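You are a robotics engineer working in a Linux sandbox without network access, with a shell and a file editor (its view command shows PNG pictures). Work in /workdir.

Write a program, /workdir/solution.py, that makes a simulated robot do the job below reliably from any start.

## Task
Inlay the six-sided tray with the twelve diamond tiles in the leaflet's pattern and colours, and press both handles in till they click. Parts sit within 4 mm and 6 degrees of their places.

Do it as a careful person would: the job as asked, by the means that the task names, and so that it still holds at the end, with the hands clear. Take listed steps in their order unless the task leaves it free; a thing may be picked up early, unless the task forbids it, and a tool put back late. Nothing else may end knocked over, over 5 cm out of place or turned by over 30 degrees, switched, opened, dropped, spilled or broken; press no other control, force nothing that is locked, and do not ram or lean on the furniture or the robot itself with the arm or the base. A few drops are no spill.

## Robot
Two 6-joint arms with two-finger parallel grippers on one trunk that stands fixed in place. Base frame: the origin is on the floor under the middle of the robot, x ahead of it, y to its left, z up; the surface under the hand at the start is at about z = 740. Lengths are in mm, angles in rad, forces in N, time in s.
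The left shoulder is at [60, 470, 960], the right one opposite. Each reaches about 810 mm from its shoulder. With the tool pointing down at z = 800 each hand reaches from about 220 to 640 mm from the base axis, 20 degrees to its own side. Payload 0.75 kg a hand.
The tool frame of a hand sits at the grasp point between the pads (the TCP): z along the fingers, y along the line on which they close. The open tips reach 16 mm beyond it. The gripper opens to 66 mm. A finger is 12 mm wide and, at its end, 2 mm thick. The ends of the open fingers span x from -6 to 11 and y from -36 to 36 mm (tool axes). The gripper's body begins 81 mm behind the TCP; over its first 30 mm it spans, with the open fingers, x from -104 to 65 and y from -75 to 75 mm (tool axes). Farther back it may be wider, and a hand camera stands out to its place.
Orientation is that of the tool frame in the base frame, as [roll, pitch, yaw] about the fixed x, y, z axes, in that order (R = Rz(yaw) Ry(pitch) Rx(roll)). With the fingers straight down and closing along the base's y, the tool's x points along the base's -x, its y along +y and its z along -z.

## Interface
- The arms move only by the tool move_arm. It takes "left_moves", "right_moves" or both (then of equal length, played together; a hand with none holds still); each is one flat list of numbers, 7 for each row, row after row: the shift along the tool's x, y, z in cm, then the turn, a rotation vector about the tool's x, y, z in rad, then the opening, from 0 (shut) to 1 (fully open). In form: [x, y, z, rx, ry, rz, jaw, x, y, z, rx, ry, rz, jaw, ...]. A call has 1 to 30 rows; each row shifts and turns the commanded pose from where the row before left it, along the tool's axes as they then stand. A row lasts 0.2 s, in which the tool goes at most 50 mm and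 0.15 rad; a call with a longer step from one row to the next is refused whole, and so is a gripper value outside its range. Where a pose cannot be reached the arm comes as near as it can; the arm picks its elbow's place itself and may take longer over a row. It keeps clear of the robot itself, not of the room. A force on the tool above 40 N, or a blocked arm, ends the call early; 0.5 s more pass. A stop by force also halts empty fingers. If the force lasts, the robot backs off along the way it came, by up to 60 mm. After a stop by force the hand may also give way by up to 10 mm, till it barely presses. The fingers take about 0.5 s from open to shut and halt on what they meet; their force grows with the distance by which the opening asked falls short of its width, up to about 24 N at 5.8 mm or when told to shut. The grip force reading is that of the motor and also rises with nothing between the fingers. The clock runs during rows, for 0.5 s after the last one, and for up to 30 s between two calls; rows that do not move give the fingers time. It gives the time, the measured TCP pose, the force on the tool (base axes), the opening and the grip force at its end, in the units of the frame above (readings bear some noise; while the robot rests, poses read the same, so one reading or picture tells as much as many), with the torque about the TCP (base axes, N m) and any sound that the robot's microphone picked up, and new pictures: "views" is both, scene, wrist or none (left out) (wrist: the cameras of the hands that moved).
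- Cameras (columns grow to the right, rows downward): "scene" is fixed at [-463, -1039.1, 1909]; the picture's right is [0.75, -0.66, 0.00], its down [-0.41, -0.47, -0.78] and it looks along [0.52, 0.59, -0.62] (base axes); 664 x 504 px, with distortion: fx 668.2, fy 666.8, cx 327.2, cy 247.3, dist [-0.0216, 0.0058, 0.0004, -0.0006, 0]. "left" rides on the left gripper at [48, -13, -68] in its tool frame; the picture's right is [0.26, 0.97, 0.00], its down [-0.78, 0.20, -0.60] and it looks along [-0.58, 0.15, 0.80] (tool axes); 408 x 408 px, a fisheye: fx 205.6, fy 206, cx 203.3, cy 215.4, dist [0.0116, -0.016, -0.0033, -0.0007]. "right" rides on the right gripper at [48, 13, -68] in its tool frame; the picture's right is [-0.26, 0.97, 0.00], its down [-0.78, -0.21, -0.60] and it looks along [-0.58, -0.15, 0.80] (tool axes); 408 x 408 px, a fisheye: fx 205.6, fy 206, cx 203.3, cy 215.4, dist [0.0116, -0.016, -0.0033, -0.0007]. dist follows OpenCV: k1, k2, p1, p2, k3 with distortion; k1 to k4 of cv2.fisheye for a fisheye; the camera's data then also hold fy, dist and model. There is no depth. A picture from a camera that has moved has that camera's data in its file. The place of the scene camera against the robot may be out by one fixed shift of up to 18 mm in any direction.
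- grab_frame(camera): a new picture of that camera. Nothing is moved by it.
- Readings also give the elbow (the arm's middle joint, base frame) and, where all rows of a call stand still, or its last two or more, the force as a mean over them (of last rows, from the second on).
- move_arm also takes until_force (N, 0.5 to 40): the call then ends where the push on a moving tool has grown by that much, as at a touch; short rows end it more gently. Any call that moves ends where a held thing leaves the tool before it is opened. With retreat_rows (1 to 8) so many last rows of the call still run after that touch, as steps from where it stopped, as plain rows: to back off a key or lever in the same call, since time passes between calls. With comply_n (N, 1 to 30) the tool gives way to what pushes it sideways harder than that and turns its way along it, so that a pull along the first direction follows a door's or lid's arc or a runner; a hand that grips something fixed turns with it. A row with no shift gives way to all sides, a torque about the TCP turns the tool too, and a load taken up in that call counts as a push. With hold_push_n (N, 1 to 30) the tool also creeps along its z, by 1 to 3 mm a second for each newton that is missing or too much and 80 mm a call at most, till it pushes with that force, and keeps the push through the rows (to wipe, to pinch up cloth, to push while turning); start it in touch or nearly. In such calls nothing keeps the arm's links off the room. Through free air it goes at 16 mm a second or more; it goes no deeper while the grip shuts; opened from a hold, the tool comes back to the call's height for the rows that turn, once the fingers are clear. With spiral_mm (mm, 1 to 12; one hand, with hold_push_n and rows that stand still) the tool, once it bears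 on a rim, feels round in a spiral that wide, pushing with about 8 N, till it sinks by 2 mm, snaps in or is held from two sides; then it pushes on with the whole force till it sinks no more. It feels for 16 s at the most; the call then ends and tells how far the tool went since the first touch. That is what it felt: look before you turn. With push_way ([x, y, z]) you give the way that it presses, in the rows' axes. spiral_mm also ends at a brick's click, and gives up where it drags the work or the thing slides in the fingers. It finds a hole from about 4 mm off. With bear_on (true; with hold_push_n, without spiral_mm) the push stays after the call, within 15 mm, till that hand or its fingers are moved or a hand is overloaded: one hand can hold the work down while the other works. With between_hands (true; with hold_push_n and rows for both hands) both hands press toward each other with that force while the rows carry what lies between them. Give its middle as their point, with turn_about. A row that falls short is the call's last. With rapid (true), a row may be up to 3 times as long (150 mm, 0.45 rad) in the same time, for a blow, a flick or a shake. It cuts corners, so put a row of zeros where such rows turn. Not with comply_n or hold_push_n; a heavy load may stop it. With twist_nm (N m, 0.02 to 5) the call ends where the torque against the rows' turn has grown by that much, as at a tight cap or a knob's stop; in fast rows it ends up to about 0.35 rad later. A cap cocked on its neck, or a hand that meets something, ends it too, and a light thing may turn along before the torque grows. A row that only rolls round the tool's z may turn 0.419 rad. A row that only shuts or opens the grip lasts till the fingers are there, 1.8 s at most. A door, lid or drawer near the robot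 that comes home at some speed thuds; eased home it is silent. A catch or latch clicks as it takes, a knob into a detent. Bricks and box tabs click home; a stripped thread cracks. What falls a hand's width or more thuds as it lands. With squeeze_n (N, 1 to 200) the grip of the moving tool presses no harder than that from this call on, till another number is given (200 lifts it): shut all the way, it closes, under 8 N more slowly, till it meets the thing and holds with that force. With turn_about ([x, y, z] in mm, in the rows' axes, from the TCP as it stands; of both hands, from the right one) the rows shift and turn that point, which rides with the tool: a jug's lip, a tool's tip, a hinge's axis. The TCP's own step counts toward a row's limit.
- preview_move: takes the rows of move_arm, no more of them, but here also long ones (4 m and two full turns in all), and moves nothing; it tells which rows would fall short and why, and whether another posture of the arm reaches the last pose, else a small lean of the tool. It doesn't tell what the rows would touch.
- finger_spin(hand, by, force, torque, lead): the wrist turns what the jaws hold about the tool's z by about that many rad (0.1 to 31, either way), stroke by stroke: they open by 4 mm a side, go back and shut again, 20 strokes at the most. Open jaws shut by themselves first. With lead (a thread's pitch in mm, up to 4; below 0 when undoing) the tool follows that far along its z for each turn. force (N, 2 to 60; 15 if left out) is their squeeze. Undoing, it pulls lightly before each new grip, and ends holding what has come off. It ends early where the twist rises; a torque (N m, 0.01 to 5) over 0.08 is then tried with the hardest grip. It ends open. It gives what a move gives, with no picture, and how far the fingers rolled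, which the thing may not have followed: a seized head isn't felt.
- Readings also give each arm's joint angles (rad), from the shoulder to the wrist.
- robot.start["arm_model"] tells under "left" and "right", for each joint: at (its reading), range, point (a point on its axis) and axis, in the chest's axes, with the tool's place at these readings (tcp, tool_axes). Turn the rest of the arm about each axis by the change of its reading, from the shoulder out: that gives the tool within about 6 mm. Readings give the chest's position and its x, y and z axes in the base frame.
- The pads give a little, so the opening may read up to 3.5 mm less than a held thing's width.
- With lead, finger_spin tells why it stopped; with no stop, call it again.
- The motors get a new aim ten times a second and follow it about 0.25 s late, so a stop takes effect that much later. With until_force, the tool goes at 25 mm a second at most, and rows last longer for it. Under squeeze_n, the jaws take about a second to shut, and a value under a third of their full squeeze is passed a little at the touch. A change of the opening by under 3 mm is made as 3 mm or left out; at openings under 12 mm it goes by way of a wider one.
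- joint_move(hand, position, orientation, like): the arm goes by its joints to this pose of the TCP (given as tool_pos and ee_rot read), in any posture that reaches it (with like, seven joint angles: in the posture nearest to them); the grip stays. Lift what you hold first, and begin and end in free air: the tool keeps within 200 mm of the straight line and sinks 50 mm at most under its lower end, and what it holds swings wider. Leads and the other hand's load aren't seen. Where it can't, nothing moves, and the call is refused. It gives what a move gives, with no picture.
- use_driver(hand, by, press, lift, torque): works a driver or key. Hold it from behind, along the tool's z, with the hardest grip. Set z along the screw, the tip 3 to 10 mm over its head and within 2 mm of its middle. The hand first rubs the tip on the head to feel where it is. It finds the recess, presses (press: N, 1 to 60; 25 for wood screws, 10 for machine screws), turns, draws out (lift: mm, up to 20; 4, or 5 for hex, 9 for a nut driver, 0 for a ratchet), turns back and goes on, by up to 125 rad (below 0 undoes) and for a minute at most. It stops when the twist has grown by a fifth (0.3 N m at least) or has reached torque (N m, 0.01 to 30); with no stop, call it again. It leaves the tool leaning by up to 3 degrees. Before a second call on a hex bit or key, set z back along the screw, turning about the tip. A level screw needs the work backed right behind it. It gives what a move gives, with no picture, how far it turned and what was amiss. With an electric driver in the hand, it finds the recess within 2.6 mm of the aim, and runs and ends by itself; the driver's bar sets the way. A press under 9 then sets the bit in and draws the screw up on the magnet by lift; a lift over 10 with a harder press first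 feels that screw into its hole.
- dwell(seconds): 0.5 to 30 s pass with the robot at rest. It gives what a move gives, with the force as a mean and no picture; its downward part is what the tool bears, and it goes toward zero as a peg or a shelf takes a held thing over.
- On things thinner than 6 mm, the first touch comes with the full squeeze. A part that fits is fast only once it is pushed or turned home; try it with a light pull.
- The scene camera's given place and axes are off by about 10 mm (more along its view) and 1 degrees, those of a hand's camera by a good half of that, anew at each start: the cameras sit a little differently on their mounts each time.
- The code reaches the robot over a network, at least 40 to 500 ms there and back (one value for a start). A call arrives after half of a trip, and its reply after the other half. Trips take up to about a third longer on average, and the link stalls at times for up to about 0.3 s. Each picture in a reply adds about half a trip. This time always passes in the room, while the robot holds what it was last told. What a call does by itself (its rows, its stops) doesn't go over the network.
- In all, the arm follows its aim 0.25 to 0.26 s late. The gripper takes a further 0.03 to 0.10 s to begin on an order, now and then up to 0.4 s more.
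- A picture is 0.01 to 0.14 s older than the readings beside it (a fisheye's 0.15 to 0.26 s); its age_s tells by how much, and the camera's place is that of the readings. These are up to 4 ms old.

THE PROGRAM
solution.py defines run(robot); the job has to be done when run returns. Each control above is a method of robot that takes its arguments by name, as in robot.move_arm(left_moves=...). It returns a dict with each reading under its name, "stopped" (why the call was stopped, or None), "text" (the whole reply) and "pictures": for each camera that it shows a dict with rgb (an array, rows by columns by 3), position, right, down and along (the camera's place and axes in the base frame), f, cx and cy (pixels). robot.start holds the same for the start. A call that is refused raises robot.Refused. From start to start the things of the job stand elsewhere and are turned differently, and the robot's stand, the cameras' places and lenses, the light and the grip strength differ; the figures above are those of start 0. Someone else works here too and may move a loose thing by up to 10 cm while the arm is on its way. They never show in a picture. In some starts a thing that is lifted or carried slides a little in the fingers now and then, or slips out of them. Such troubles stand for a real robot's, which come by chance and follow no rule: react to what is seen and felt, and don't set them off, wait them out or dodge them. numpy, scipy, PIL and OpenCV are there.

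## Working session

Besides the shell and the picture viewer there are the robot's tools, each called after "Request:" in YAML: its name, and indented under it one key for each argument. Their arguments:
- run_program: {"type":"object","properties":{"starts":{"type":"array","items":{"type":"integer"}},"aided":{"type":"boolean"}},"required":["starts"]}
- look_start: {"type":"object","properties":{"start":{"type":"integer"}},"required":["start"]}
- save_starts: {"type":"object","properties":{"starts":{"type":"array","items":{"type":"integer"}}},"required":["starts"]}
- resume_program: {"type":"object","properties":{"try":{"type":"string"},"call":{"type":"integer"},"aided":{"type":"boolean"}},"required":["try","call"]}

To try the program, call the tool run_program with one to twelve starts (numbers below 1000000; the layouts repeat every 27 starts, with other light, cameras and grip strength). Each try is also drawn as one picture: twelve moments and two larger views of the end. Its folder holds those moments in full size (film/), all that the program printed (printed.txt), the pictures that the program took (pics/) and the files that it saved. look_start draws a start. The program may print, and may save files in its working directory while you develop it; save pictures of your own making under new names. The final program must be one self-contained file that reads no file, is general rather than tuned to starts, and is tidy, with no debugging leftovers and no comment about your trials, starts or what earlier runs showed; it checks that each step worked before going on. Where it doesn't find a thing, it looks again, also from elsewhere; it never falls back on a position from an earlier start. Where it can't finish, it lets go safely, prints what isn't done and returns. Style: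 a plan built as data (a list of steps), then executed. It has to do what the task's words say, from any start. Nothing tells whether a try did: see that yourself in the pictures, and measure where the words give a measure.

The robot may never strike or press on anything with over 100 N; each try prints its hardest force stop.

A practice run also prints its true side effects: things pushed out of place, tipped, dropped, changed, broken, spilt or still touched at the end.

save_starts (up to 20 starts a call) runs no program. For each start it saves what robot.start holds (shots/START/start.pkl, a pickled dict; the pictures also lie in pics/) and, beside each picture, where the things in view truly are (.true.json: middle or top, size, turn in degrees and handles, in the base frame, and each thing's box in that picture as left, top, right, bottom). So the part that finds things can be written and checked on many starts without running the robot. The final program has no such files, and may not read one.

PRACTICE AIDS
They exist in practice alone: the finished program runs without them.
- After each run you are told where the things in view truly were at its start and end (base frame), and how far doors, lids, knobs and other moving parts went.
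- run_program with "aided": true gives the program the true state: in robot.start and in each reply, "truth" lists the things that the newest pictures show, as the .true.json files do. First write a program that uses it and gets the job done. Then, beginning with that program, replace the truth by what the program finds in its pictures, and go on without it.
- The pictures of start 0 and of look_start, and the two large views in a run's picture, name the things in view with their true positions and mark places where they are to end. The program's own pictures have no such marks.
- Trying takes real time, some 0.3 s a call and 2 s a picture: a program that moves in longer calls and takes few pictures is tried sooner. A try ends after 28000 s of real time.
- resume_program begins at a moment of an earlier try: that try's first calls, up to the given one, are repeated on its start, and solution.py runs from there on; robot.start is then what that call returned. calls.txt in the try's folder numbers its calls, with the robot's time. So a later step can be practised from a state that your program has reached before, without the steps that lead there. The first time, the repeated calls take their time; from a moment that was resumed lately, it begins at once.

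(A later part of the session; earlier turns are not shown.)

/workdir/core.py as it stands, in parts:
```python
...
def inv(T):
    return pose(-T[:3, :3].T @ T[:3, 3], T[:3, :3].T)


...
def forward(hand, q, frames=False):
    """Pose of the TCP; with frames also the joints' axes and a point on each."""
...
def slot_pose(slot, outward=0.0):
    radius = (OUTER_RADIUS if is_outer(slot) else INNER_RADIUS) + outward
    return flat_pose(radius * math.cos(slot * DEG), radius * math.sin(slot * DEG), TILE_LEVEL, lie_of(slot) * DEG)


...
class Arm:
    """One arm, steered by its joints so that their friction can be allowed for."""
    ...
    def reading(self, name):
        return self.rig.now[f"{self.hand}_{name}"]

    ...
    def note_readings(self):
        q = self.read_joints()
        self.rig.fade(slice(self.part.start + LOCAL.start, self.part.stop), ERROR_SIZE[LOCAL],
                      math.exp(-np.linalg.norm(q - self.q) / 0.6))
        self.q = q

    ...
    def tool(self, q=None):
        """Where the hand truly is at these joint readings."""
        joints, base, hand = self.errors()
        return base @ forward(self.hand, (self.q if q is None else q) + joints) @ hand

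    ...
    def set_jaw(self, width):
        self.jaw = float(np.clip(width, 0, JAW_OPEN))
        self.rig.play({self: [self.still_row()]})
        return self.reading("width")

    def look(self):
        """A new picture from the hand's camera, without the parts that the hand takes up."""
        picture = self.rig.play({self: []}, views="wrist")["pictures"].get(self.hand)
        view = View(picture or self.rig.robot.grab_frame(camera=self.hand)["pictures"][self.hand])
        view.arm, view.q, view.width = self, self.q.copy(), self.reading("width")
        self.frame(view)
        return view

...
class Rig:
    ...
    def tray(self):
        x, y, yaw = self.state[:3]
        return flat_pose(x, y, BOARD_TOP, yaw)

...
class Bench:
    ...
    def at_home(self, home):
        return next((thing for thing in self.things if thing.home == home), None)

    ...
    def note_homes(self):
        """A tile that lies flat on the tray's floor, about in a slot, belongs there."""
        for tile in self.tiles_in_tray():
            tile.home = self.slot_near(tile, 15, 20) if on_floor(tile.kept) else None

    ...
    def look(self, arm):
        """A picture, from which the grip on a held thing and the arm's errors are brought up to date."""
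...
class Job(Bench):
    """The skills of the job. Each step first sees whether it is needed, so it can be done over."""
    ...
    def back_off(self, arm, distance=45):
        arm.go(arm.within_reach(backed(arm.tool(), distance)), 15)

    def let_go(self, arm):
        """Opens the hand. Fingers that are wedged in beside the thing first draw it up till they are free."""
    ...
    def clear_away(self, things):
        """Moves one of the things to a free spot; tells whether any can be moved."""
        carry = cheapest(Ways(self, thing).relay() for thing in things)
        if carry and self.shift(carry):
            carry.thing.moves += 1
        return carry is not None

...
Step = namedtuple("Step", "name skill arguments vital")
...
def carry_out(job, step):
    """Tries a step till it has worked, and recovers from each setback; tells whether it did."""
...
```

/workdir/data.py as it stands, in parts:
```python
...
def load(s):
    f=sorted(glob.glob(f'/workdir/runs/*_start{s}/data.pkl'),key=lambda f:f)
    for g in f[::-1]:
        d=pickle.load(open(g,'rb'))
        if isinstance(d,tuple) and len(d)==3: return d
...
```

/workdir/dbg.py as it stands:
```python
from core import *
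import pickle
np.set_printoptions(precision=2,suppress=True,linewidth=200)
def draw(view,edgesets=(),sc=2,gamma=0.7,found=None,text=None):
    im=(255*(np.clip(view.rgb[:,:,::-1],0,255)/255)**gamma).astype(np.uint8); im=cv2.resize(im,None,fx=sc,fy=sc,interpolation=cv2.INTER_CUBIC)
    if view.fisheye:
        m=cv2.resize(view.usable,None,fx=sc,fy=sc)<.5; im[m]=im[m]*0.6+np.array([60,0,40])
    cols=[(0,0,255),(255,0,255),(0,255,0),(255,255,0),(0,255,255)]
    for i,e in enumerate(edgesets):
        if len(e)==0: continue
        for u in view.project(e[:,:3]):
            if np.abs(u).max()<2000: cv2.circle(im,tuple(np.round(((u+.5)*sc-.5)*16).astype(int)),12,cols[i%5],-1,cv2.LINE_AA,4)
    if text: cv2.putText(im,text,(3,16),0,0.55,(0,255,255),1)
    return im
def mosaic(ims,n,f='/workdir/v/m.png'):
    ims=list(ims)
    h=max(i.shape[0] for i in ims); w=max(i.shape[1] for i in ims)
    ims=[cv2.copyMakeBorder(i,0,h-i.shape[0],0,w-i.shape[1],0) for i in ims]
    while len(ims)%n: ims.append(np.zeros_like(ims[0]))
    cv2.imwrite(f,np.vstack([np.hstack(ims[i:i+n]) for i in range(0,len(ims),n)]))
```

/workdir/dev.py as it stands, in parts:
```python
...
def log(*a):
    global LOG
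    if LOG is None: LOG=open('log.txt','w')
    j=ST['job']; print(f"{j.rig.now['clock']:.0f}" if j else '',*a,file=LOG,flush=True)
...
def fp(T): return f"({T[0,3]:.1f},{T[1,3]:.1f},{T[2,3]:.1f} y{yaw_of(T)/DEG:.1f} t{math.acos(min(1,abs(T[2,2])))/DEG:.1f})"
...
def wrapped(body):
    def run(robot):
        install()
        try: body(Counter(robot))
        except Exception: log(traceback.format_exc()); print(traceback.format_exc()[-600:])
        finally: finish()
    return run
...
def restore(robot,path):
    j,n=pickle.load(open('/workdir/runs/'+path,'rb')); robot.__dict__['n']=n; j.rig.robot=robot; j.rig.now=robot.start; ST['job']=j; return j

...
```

Request:
resume_program:
  try: "041_start175"
  call: 206
  aided: true

```text
start 175: the program ran to its end; ended at 1313 s after 319 calls; force stops 0; side effects: none; picture: runs/043_start175/film.png
truly, at the start (base frame, mm): cream diamond tile middle [350.0, 307.0, 761.0], turned -86.0 degrees; cream diamond tile middle [558.0, -193.0, 761.0], turned -105.0 degrees; cream diamond tile middle [448.0, 427.0, 761.0], turned -88.0 degrees; cream diamond tile middle [448.0, -277.0, 761.0], turned -93.0 degrees; green diamond tile middle [438.0, -157.0, 761.0], turned -95.0 degrees; green diamond tile middle [541.0, 336.0, 761.0], turned -85.0 degrees; green diamond tile middle [543.0, -357.0, 761.0], turned 97.0 degrees; green diamond tile middle [328.0, 483.0, 761.0], turned -114.0 degrees; blue diamond tile middle [560.0, 489.0, 761.0], turned 89.0 degrees; blue diamond tile middle [350.0, -157.0, 761.0], turned -93.0 degrees; blue diamond tile middle [438.0, 307.0, 761.0], turned -86.0 degrees; blue diamond tile middle [360.0, -277.0, 761.0], turned -95.0 degrees; brass handle middle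 [659.0, 374.0, 757.0], turned 0.0 degrees; brass handle middle [713.0, -263.0, 747.0], turned 7.0 degrees; six-sided tray middle [495.0, 75.0, 765.0], turned -90.0 degrees; inlay carrying board middle [475.0, 75.0, 753.0], turned -90.0 degrees
truly, at the end (base frame, mm): cream diamond tile middle [579.0, 76.0, 769.0], turned 91.0 degrees; cream diamond tile middle [497.0, 26.0, 769.0], turned -89.0 degrees; cream diamond tile middle [410.0, 73.0, 769.0], turned 91.0 degrees; cream diamond tile middle [495.0, 123.0, 769.0], turned 91.0 degrees; green diamond tile middle [538.0, 2.0, 769.0], turned -149.0 degrees; green diamond tile middle [452.0, 147.0, 769.0], turned 31.0 degrees; green diamond tile middle [454.0, 51.0, 769.0], turned 31.0 degrees; green diamond tile middle [537.0, 99.0, 769.0], turned 31.0 degrees; blue diamond tile middle [454.0, 1.0, 769.0], turned -29.0 degrees; blue diamond tile middle [539.0, 51.0, 769.0], turned -29.0 degrees; blue diamond tile middle [536.0, 148.0, 769.0], turned -29.0 degrees; blue diamond tile middle [453.0, 99.0, 769.0], turned 151.0 degrees; brass handle middle [661.0, 374.0, 753.0], turned 0.0 degrees; brass handle middle [713.0, -263.0, 747.0], turned 7.0 degrees; six-sided tray middle [495.0, 75.0, 765.0], turned -89.0 degrees; inlay carrying board middle [475.0, 75.0, 753.0], turned -90.0 degrees
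t: a move was stopped: stopped in row 8 (left hand): the held thing left the tool; the commanded pose is now the measured one
```

```bash
cd /workdir && cut -c1-140 runs/043_start175/log.txt | sed -n '/PUSHED/,/RELEASED/p'; cut -c1-120 runs/043_start175/log.txt | grep -E '^[0-9]+ +!|REMOVING|> set_tile|> shove|FINAL|Trace'
```

```text
945 PUSHED DOWN -5.4
946    go L (495.3,118.8,787.3 y-60.0 t1.6) miss [-1.1  1.  -3.3] [0.  0.1 0. ] F [-4.4, 3.5, 1.2]
948   < set_jaw L 55.90 = 55.60 
948 RELEASED (494.7,115.0,790.6 y-60.3 t1.5)
1034 PUSHED DOWN -2.7
1036    go R (490.7,18.0,787.3 y-120.2 t25.1) miss [-0.2 -0.9  0.8] [-0.4  0.1  0.1] F [2.2, 3.6, -0.2]
1037   < set_jaw R 55.90 = 55.60 
1037 RELEASED (487.8,20.7,786.3 y-120.4 t25.3)
1204 PUSHED DOWN -2.1
1206    go L (452.0,99.7,790.6 y120.1 t14.8) miss [-0.1  0.  -0.1] [-0. -0.  0.] F [1.5, -0.2, -1.2]
1207   < set_jaw L 55.90 = 55.60 
1207 RELEASED (453.3,100.0,792.5 y120.3 t15.0)
1269 PUSHED DOWN -1.2
1270    go R (449.1,42.0,791.6 y-119.8 t19.5) miss [ 0.5  0.5 -0.6] [ 0.1 -0.2  0. ] F [-2.7, -3.6, -0.2]
1272   < set_jaw R 55.90 = 55.60 
1272 RELEASED (446.8,43.0,792.0 y-119.6 t19.4)
505  > set_tile  30
570  > shove  green(534.3,94.2,775.1 y-150.4 t0.0) 30 [0.0, 1.0, 0.0]
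596  > set_tile  -30
644  > shove  green(535.6,97.5,775.0 y-150.4 t0.1) 30 [0.9, -0.5, 0.0]
679  > set_tile  90
750  ! set_tile Trouble('a move was stopped: stopped in row 8 (left hand): the held thing left the tool; the commanded p
750 ! lay_tile Trouble('a move was stopped: stopped in row 8 (left hand): the held thing left the tool; the commanded po
899  > set_tile  90
953  > shove  blue(537.7,46.9,775.0 y152.0 t0.0) -30 [0.8, 0.5, 0.0]
986  > set_tile  -90
1042  > shove  cream(493.1,27.3,775.0 y88.5 t0.0) -90
1080  > shove  cream(493.8,118.4,775.0 y-90.3 t0.0) 90 [0.9, 0.5, 0.0]
1106  > set_tile  150
1213  > set_tile  -150
1289 REMOVING
1313 FINAL -120 blue out,side,z [ 0.4  0.4 -0. ] [ 0.  -0.  -0.1]
1313 FINAL -30 blue out,side,z [ 0.9  0.4 -0. ] [0. 0. 1.]
1313 FINAL 60 blue out,side,z [-0.1  0.7 -0. ] [ 0.  -0.   0.5]
1313 FINAL 30 green out,side,z [-0.9 -0.1  0. ] [-0.  -0.1 -1. ]
1313 FINAL 120 green out,side,z [ 0.4  0.2 -0.1] [-0.  -0.  -0.2]
1313 FINAL -60 green out,side,z [ 0.8 -0.5 -0. ] [ 0.1  0.  -0.1]
1313 FINAL 0 cream out,side,z [ 0.5 -0.  -0. ] [ 0.   0.  -0.4]
1313 FINAL 180 cream out,side,z [ 0.5  0.1 -0. ] [-0.  -0.  -0.1]
1313 FINAL 150 blue out,side,z [-0.4 -1.  -0. ] [0.  0.  0.9]
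1313 FINAL -90 cream out,side,z [-0.2  1.5  0. ] [-0.  -0.   0.1]
1313 FINAL -150 green out,side,z [-0.7 -0.2 -0.1] [ 0.1 -0.   0.1]
1313 FINAL 90 cream out,side,z [ 0.2 -0.3 -0. ] [-0.   0.  -0.1]
```

```bash
cd /workdir && sed -n 30,51p src/e_arm.py; sed -n '/def lose_track/,/def go(/p' src/e_arm.py | head -80; awk '$2>1036 && $2<1058' runs/041_start175/calls.txt
```

```text
    def __init__(self, rig, hand, first):
        self.rig, self.hand, self.side = rig, hand, SIDE[hand]
        self.part = slice(first, first + len(ERROR_SIZE))
        self.mount, self.tint = CAMERA_MOUNT[hand], None
        self.lag, self.lag_doubt, self.way = np.r_[JOINT_SAG, JOINT_TRAIL], np.diag(LAG_DOUBT ** 2), np.zeros(6)
        self.load, self.grip = None, None           # what the hand holds, and how
        self.jaw, self.q = JAW_OPEN, self.read_joints()
        self.shunned = []                           # poses at which the present step has met trouble
        self.lose_track()

    def reading(self, name):
        return self.rig.now[f"{self.hand}_{name}"]

    def read_joints(self):
        """The joint readings, sharpened by the reading of the tool's pose."""
        q = np.array(self.reading("joint angles"))[[0, 1, 3, 4, 5, 6]] * JOINT_SIGN[self.hand]
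        read = pose(self.reading("tool_pos"), Rotation.from_euler("xyz", self.reading("ee_rot")).as_matrix())
        scale = 1 / np.r_[[0.25] * 3, [0.0007] * 3]
        J, miss = jacobian(self.hand, q) * scale[:, None], offset(read, forward(self.hand, q)) * scale
        return q + np.linalg.solve(J.T @ J + np.eye(6) / 0.0005 ** 2, J.T @ miss)

    def lose_track(self):
        """After a stop the commanded pose can only be guessed."""
        self.command, self.effort, self.synced = forward(self.hand, self.q), np.zeros(6), False

    def sync(self, T):
        """Goes to a pose in free air by a call that makes the commanded pose known."""
        q = self.solver()(T) - self.lag[:6]
        if joint_room(q) < -0.01:
            raise Trouble(f"a pose is beyond the {self.hand} arm's reach")
        self.command, self.effort = forward(self.hand, q), np.zeros(6)
        self.rig.call("joint_move", hand=self.hand, position=self.command[:3, 3].tolist(),
                      orientation=Rotation.from_matrix(self.command[:3, :3]).as_euler("xyz").tolist(),
                      like=np.insert(q * JOINT_SIGN[self.hand], 2, 0).tolist())
        self.synced = not self.rig.now["stopped"]

    def path_between(self, origin, goal, pace):
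        """Postures, one a row, that ease the hand to the goal with its height changing evenly."""
        start, end = forward(self.hand, origin), forward(self.hand, goal)
        length = max(np.linalg.norm(end[:3, 3] - start[:3, 3]), 330 * np.abs(goal - origin).max())
        count, path = math.ceil(1.5 * length / pace) + 1, []
        for t in np.arange(1, count + 1) / count:
            t = t * t * (3 - 2 * t)
            q = origin + t * (goal - origin)
            T = forward(self.hand, q)
            T[2, 3] = start[2, 3] + t * (end[2, 3] - start[2, 3])
            level = inverse(self.hand, T)
            path.append(level if np.abs(level - q).max() < 0.35 else q)
        return path

    def rows_to(self, end):
        """The rows that take the commanded pose to this one, in the steps that the robot accepts."""
        shift, turn = apart(end, self.command)
        rows, count = [], math.ceil(max(shift / 48, turn * DEG / 0.145, 1))
        for left in range(count, 0, -1):
            step = inv(self.command) @ end
            shift, turn = (step[:3, 3] / left).round(1), (rotvec(step[:3, :3]) / left).round(4)
            rows.append([*(shift / 10), *turn, self.jaw / JAW_OPEN])
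            self.command = self.command @ pose(shift, rot(turn))
        return rows

    def rows_along(self, path, effort):
        """The rows that lead the joints through these postures, each pushed by its lag and a growing effort."""
        rows, last, self.way = [], self.q.copy(), np.zeros(6)
        for q, self.effort in zip(path, np.linspace(self.effort, effort, len(path) + 1)[1:]):
            turning = np.abs(q - last) > JOINT_SLACK
            self.way[turning] = np.sign(q - last)[turning]
            last[turning] = q[turning]
            rows += self.rows_to(forward(self.hand, q - self.lag[:6] + self.way * self.lag[6:] + self.effort))
        return rows

    def still_row(self):
        return [0, 0, 0, 0, 0, 0, self.jaw / JAW_OPEN]

    def learn_lag(self, moved):
        """Takes up how far off their commands the joints just driven came to rest."""
        self.lag_doubt += np.diag(LAG_DOUBT ** 2 * min(0.01 + moved, 1.0) * np.repeat([1, 0.3], 6))
        miss, driven = self.q - inverse(self.hand, self.command), self.way != 0
        scatter = np.linalg.solve(jacobian(self.hand, self.q), np.diag(SCATTER))
        noise = scatter @ scatter.T
        noise = (noise + np.diag(0.3 * noise.diagonal() + 1e-6))[driven][:, driven]
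        H = np.c_[np.eye(6), -np.diag(self.way)][driven]
        if np.isfinite(miss).all():
            gain = self.lag_doubt @ H.T @ np.linalg.inv(H @ self.lag_doubt @ H.T + noise)
            self.lag += gain @ (miss[driven] - H @ self.lag)
            self.lag_doubt -= gain @ H @ self.lag_doubt
            self.lag[6:] = np.clip(self.lag[6:], 0.3 * JOINT_TRAIL, 1.8 * JOINT_TRAIL)

    def rows_for(self, T, pace, via=(), push=(0, 0, 0)):
        """The rows that take the hand to a true pose, where its fingertips are to bring the force push to bear."""
        if not self.reaches([*via, T]).all():
            raise Trouble(f"a pose is beyond the {self.hand} arm's reach")
        postures = [self.q, *self.solver()(np.array([*via, T]))]
        path = [q for origin, goal in zip(postures, postures[1:]) for q in self.path_between(origin, goal, pace)]
        tips = apply(forward(self.hand, path[-1]), TIP * UP)
        return self.rows_along(path, JOINT_GIVE * (np.asarray(push) @ jacobian(self.hand, path[-1], tips)[:3]))

    def go(self, T, pace=30.0, free=True, via=(), push=(0, 0, 0)):
431 1036.6 s move_arm
432 1037.8 s move_arm
433 1041.4 s move_arm
434 1043.6 s move_arm
435 1045.3 s move_arm
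436 1051.4 s move_arm
437 1054.0 s move_arm
438 1055.6 s move_arm
439 1056.8 s move_arm
```

```bash
cd /workdir && cat > solution.py <<'E'
import sys; sys.path.insert(0,'/workdir')
from dev import *
def body(robot):
    j=restore(robot,'041_start175/cp_lay_tile30.pkl')
    for a in j.arms: a.note_readings()
    arm=j.arms[1]; arm.command=forward(arm.hand,arm.q-arm.lag[:6]); arm.effort=np.zeros(6); arm.jaw=0
    arm.load=[t for t in j.things if t.stuff=='green' and t.home is None][0]; arm.grip=inv(j.rig.tray@slot_pose(-150))@arm.tool()
    log('START',fp(arm.tool()),arm.reading('width'))
    j.let_go(arm); log('RELEASED',fp(arm.tool()))
    j.back_off(arm,50); arm.set_jaw(66); arm.look()
run=wrapped(body)
E
```

```text
(no output)
```

Request:
resume_program:
  try: "041_start175"
  call: 435
  aided: true

```text
start 175: the program ran to its end; ended at 1054 s after 4 calls; force stops 0; side effects: none; picture: runs/044_start175/film.png
truly, at the start (base frame, mm): cream diamond tile middle [350.0, 307.0, 761.0], turned -86.0 degrees; cream diamond tile middle [558.0, -193.0, 761.0], turned -105.0 degrees; cream diamond tile middle [448.0, 427.0, 761.0], turned -88.0 degrees; cream diamond tile middle [448.0, -277.0, 761.0], turned -93.0 degrees; green diamond tile middle [438.0, -157.0, 761.0], turned -95.0 degrees; green diamond tile middle [541.0, 336.0, 761.0], turned -85.0 degrees; green diamond tile middle [543.0, -357.0, 761.0], turned 97.0 degrees; green diamond tile middle [328.0, 483.0, 761.0], turned -114.0 degrees; blue diamond tile middle [560.0, 489.0, 761.0], turned 89.0 degrees; blue diamond tile middle [350.0, -157.0, 761.0], turned -93.0 degrees; blue diamond tile middle [438.0, 307.0, 761.0], turned -86.0 degrees; blue diamond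 tile middle [360.0, -277.0, 761.0], turned -95.0 degrees; brass handle middle [659.0, 374.0, 757.0], turned 0.0 degrees; brass handle middle [713.0, -263.0, 747.0], turned 7.0 degrees; six-sided tray middle [495.0, 75.0, 765.0], turned -90.0 degrees; inlay carrying board middle [475.0, 75.0, 753.0], turned -90.0 degrees
truly, at the end (base frame, mm): cream diamond tile middle [579.0, 77.0, 769.0], turned 91.0 degrees; cream diamond tile middle [497.0, 26.0, 769.0], turned -89.0 degrees; cream diamond tile middle [410.0, 73.0, 769.0], turned 91.0 degrees; cream diamond tile middle [495.0, 124.0, 769.0], turned -89.0 degrees; green diamond tile middle [539.0, 3.0, 769.0], turned -149.0 degrees; green diamond tile middle [452.0, 147.0, 769.0], turned 31.0 degrees; green diamond tile middle [452.0, 50.0, 769.0], turned 31.0 degrees; green diamond tile middle [537.0, 100.0, 769.0], turned 32.0 degrees; blue diamond tile middle [454.0, 1.0, 769.0], turned -29.0 degrees; blue diamond tile middle [538.0, 52.0, 769.0], turned -29.0 degrees; blue diamond tile middle [536.0, 148.0, 769.0], turned -29.0 degrees; blue diamond tile middle [376.0, -64.0, 761.0], turned 150.0 degrees; brass handle middle [661.0, 374.0, 753.0], turned 0.0 degrees; brass handle middle [713.0, -263.0, 747.0], turned 7.0 degrees; six-sided tray middle [495.0, 75.0, 765.0], turned -89.0 degrees; inlay carrying board middle [475.0, 75.0, 753.0], turned -90.0 degrees
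```

```bash
cd /workdir && cut -c1-140 runs/044_start175/log.txt | grep -v FINAL
```

```text
1046 START (447.8,39.9,792.6 y-119.4 t19.1) 46.9
1048 < set_jaw R 55.90 = 55.60 
1048 RELEASED (445.5,42.8,792.9 y-119.2 t19.4)
1052 < set_jaw R 66 = 65.80 
1053 CPU 1 RSS 104700
```

```bash
cd /workdir && cat > solution.py <<'E'
import sys; sys.path.insert(0,'/workdir')
from dev import *
def body(robot):
    j=restore(robot,'041_start175/cp_lay_tile30.pkl')
    log('REMOVING',j.clear_away([j.at_home(0)])); j.note_homes()
    carry_out(j,Step('t','lay_tile',(30,),False))
    lg=Job.let_go; sj=Arm.set_jaw
    for s,n in ((-30,1),(90,2),(-90,0),(150,3),(-150,2)):
        def lg2(self,arm):
            left=[n if arm.load.in_tray else 0]
            def sj2(a,w):
                if w>0 and left[0]: left[0]-=1; return sj(a,48.5)
                return sj(a,w)
            log('START',n,fp(arm.tool())); Arm.set_jaw=sj2; lg(self,arm); Arm.set_jaw=sj; log('RELEASED',fp(arm.tool()))
        Job.let_go=lg2
        carry_out(j,Step('t','lay_tile',(s,),False))
    Job.let_go=lg
    carry_out(j,Step('c','check_inlay',(),False))
run=wrapped(body)
E
```

```text
(no output)
```

Request:
resume_program:
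  try: "041_start175"
  call: 206
  aided: true

```text
start 175: the program ran to its end; ended at 1044 s after 223 calls; force stops 0; side effects: none; picture: runs/045_start175/film.png
truly, at the start (base frame, mm): cream diamond tile middle [350.0, 307.0, 761.0], turned -86.0 degrees; cream diamond tile middle [558.0, -193.0, 761.0], turned -105.0 degrees; cream diamond tile middle [448.0, 427.0, 761.0], turned -88.0 degrees; cream diamond tile middle [448.0, -277.0, 761.0], turned -93.0 degrees; green diamond tile middle [438.0, -157.0, 761.0], turned -95.0 degrees; green diamond tile middle [541.0, 336.0, 761.0], turned -85.0 degrees; green diamond tile middle [543.0, -357.0, 761.0], turned 97.0 degrees; green diamond tile middle [328.0, 483.0, 761.0], turned -114.0 degrees; blue diamond tile middle [560.0, 489.0, 761.0], turned 89.0 degrees; blue diamond tile middle [350.0, -157.0, 761.0], turned -93.0 degrees; blue diamond tile middle [438.0, 307.0, 761.0], turned -86.0 degrees; blue diamond tile middle [360.0, -277.0, 761.0], turned -95.0 degrees; brass handle middle [659.0, 374.0, 757.0], turned 0.0 degrees; brass handle middle [713.0, -263.0, 747.0], turned 7.0 degrees; six-sided tray middle [495.0, 75.0, 765.0], turned -90.0 degrees; inlay carrying board middle [475.0, 75.0, 753.0], turned -90.0 degrees
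truly, at the end (base frame, mm): cream diamond tile middle [578.0, 75.0, 769.0], turned 90.0 degrees; cream diamond tile middle [494.0, 27.0, 769.0], turned -90.0 degrees; cream diamond tile middle [409.0, 76.0, 769.0], turned 90.0 degrees; cream diamond tile middle [495.0, 124.0, 769.0], turned -91.0 degrees; green diamond tile middle [535.0, 2.0, 769.0], turned -150.0 degrees; green diamond tile middle [452.0, 148.0, 769.0], turned 30.0 degrees; green diamond tile middle [451.0, 52.0, 769.0], turned 30.0 degrees; green diamond tile middle [536.0, 99.0, 769.0], turned 30.0 degrees; blue diamond tile middle [452.0, 3.0, 769.0], turned -30.0 degrees; blue diamond tile middle [536.0, 51.0, 769.0], turned -30.0 degrees; blue diamond tile middle [536.0, 148.0, 769.0], turned -30.0 degrees; blue diamond tile middle [451.0, 100.0, 769.0], turned -30.0 degrees; brass handle middle [661.0, 374.0, 753.0], turned 0.0 degrees; brass handle middle [713.0, -263.0, 747.0], turned 7.0 degrees; six-sided tray middle [494.0, 75.0, 765.0], turned -90.0 degrees; inlay carrying board middle [475.0, 75.0, 753.0], turned -90.0 degrees
```

```bash
cd /workdir && cut -c1-120 runs/045_start175/log.txt | grep -E '^[0-9]+ +!|REMOVING|> set_tile|> shove|Trace|START|RELEASED|> lay_tile'
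```

```text
505 REMOVING False
505 > lay_tile  30
505  > set_tile  30
564 > lay_tile  -30
564  > set_tile  -30
608 START 1 (526.1,47.9,791.7 y-179.6 t37.6)
615 RELEASED (526.3,47.1,796.9 y-179.3 t37.5)
620 > lay_tile  90
620  > shove  green(535.7,97.2,774.9 y-152.5 t0.1) 30 [0.8, -0.5, 0.0]
655  > set_tile  90
693 START 2 (373.2,-66.7,776.4 y119.7 t1.0)
694 RELEASED (373.3,-66.8,775.6 y119.7 t0.9)
744 START 2 (491.9,124.5,791.5 y119.8 t15.8)
757 RELEASED (492.4,124.2,797.8 y120.0 t16.0)
762 > lay_tile  -90
762  > set_tile  -90
807 START 0 (490.0,17.7,789.8 y-121.0 t23.7)
808 RELEASED (487.3,19.5,790.0 y-120.5 t23.6)
814  > shove  cream(492.0,25.9,775.0 y89.9 t0.0) -90
851 > lay_tile  150
851  > set_tile  150
887 START 3 (374.5,-86.7,777.2 y119.8 t0.1)
889 RELEASED (374.8,-87.2,777.0 y119.8 t0.2)
938 START 3 (445.1,96.4,792.9 y179.9 t19.4)
955 RELEASED (444.6,95.7,802.1 y179.8 t19.2)
961 > lay_tile  -150
961  > set_tile  -150
1015 START 2 (448.2,42.3,791.7 y-120.8 t19.7)
1026 RELEASED (448.4,44.0,800.4 y-120.9 t20.3)
1044 > lay_tile  60
1044 > lay_tile  -60
1044 > lay_tile  180
1044 > lay_tile  0
1044 > lay_tile  120
1044 > lay_tile  -120
1044 > lay_tile  30
1044 > lay_tile  -30
1044 > lay_tile  90
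1044 > lay_tile  -90
1044 > lay_tile  150
1044 > lay_tile  -150
```

```bash
cd /workdir && cat > solution.py <<'E'
import sys; sys.path.insert(0,'/workdir')
from dev import *
def body(robot):
    j=restore(robot,'041_start175/cp_draw_board.pkl')
    print(carry_out(j,Step('t','lay_tile',(30,),False)),[t.home for t in j.things if t.home is not None])
run=wrapped(body)
E
```

```text
(no output)
```

Request:
resume_program:
  try: "041_start175"
  call: 47
  aided: true

```text
start 175: the program ran to its end; ended at 309 s after 83 calls; force stops 0; side effects: none; picture: runs/046_start175/film.png
truly, at the start (base frame, mm): cream diamond tile middle [350.0, 307.0, 761.0], turned -86.0 degrees; cream diamond tile middle [558.0, -193.0, 761.0], turned -105.0 degrees; cream diamond tile middle [448.0, 427.0, 761.0], turned -88.0 degrees; cream diamond tile middle [448.0, -277.0, 761.0], turned -93.0 degrees; green diamond tile middle [438.0, -157.0, 761.0], turned -95.0 degrees; green diamond tile middle [541.0, 336.0, 761.0], turned -85.0 degrees; green diamond tile middle [543.0, -357.0, 761.0], turned 97.0 degrees; green diamond tile middle [328.0, 483.0, 761.0], turned -114.0 degrees; blue diamond tile middle [560.0, 489.0, 761.0], turned 89.0 degrees; blue diamond tile middle [350.0, -157.0, 761.0], turned -93.0 degrees; blue diamond tile middle [438.0, 307.0, 761.0], turned -86.0 degrees; blue diamond tile middle [360.0, -277.0, 761.0], turned -95.0 degrees; brass handle middle [659.0, 374.0, 757.0], turned 0.0 degrees; brass handle middle [713.0, -263.0, 747.0], turned 7.0 degrees; six-sided tray middle [495.0, 75.0, 765.0], turned -90.0 degrees; inlay carrying board middle [475.0, 75.0, 753.0], turned -90.0 degrees
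truly, at the end (base frame, mm): cream diamond tile middle [350.0, 307.0, 761.0], turned -86.0 degrees; cream diamond tile middle [558.0, -193.0, 761.0], turned -105.0 degrees; cream diamond tile middle [581.0, 76.0, 769.0], turned 90.0 degrees; cream diamond tile middle [448.0, -277.0, 761.0], turned -93.0 degrees; green diamond tile middle [438.0, -157.0, 761.0], turned -95.0 degrees; green diamond tile middle [539.0, 100.0, 769.0], turned -150.0 degrees; green diamond tile middle [543.0, -358.0, 760.0], turned 97.0 degrees; green diamond tile middle [328.0, 483.0, 761.0], turned -114.0 degrees; blue diamond tile middle [560.0, 489.0, 761.0], turned 89.0 degrees; blue diamond tile middle [350.0, -157.0, 761.0], turned -93.0 degrees; blue diamond tile middle [538.0, 149.0, 769.0], turned -30.0 degrees; blue diamond tile middle [360.0, -277.0, 761.0], turned -95.0 degrees; brass handle middle [659.0, 374.0, 756.0], turned 0.0 degrees; brass handle middle [713.0, -263.0, 747.0], turned 7.0 degrees; six-sided tray middle [496.0, 75.0, 765.0], turned -90.0 degrees; inlay carrying board middle [475.0, 75.0, 753.0], turned -90.0 degrees
True [60, 30, 0]
```

```bash
cd /workdir && cp -r src src_v46 && cp core.py solution.py && for d in runs/041_*; do echo -n "${d:5} L$(( ${d##*start} % 27 )): "; grep -E '> pick' $d/log.txt | sed -E 's/.*pick +<[0-9.]+ //; s/ w[0-9]+.*->/>/' | sed -E 's/\.[0-9]//g; s/ y-?[0-9]+ t[0-9]+//g' | grep -E 'brass' | tr '\n' ' ' | sed 's/brass//g; s/)> / ; /g'; echo; done | cut -c1-260
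```

```text
041_start162 L0: (700,-327,762) R>(585,-269,771 ; (699,-326,763) R>(585,-269,771 ; (703,-325,760) R>(585,-289,771 ; (712,-324,747) R>(585,-269,761 ; (635,415,762) L>(483,155,809 ; (532,-269,765) R>(485,-94,809 ; (478,-78,810) R>(484,-93,809 ; 
041_start163 L1: (643,285,761) L>(484,145,809 ; (597,-203,763) R>(484,-103,809 ; (503,-239,762) R>(483,-103,809 ; 
041_start164 L2: (667,339,746) L>(512,358,761 ; (474,357,767) L>(493,103,809 ; (620,-243,761) R>(516,-301,761 ; (515,-343,764) R>(495,-146,809 ; 
041_start166 L4: (707,-437,749) R>(504,-90,761 ; (566,404,770) L>(577,251,764 ; (578,250,765) L>(478,155,809 ; (389,-92,762) R>(462,-270,761 ; (463,-268,762) R>(480,-94,809 ; 
041_start167 L5: (714,297,748) L>(480,105,809 ; (628,-286,762) R>(524,-338,761 ; (524,-338,762) R>(482,-144,809 ; 
041_start168 L6: (692,378,746) L>(493,100,809 ; (515,256,762) L>(492,100,809 ; (624,-284,760) R>(515,-344,761 ; (517,-322,764) R>(494,-149,809 ; 
041_start169 L7: (586,392,762) L>(492,420,761 ; (490,400,764) L>(451,245,809 ; (604,-245,763) R>(449,-4,809 ; 
041_start174 L12: (668,403,746) L>(511,440,761 ; (669,404,747) L>(511,460,761 ; (677,403,747) L>(511,460,761 ; (508,461,761) L>(494,205,809 ; (639,-203,796) R>(497,-44,809 ; 
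041_start175 L13: (649,369,762) L>(494,196,809 ; (695,-270,746) R>(495,-53,809 ; 
041_start178 L16: (663,367,747) L>(516,410,761 ; (516,430,763) L>(495,195,809 ; (517,351,763) L>(495,195,809 ; (432,-358,761) R>(492,-54,809 ; 
041_start180 L18: (668,303,747) L>(495,353,761 ; (496,352,762) L>(493,97,809 ; (515,232,763) L>(493,96,809 ; (640,-420,762) R>(488,-407,761 ; (489,-407,762) R>(490,-152,809 ; (508,-310,763) R>(490,-152,809 ; 
041_start202 L13: (644,371,761) L>(536,411,761 ; (517,412,763) L>(495,196,809 ; (515,354,761) L>(496,196,809 ; (694,-269,745) R>(494,-52,809 ; 
```

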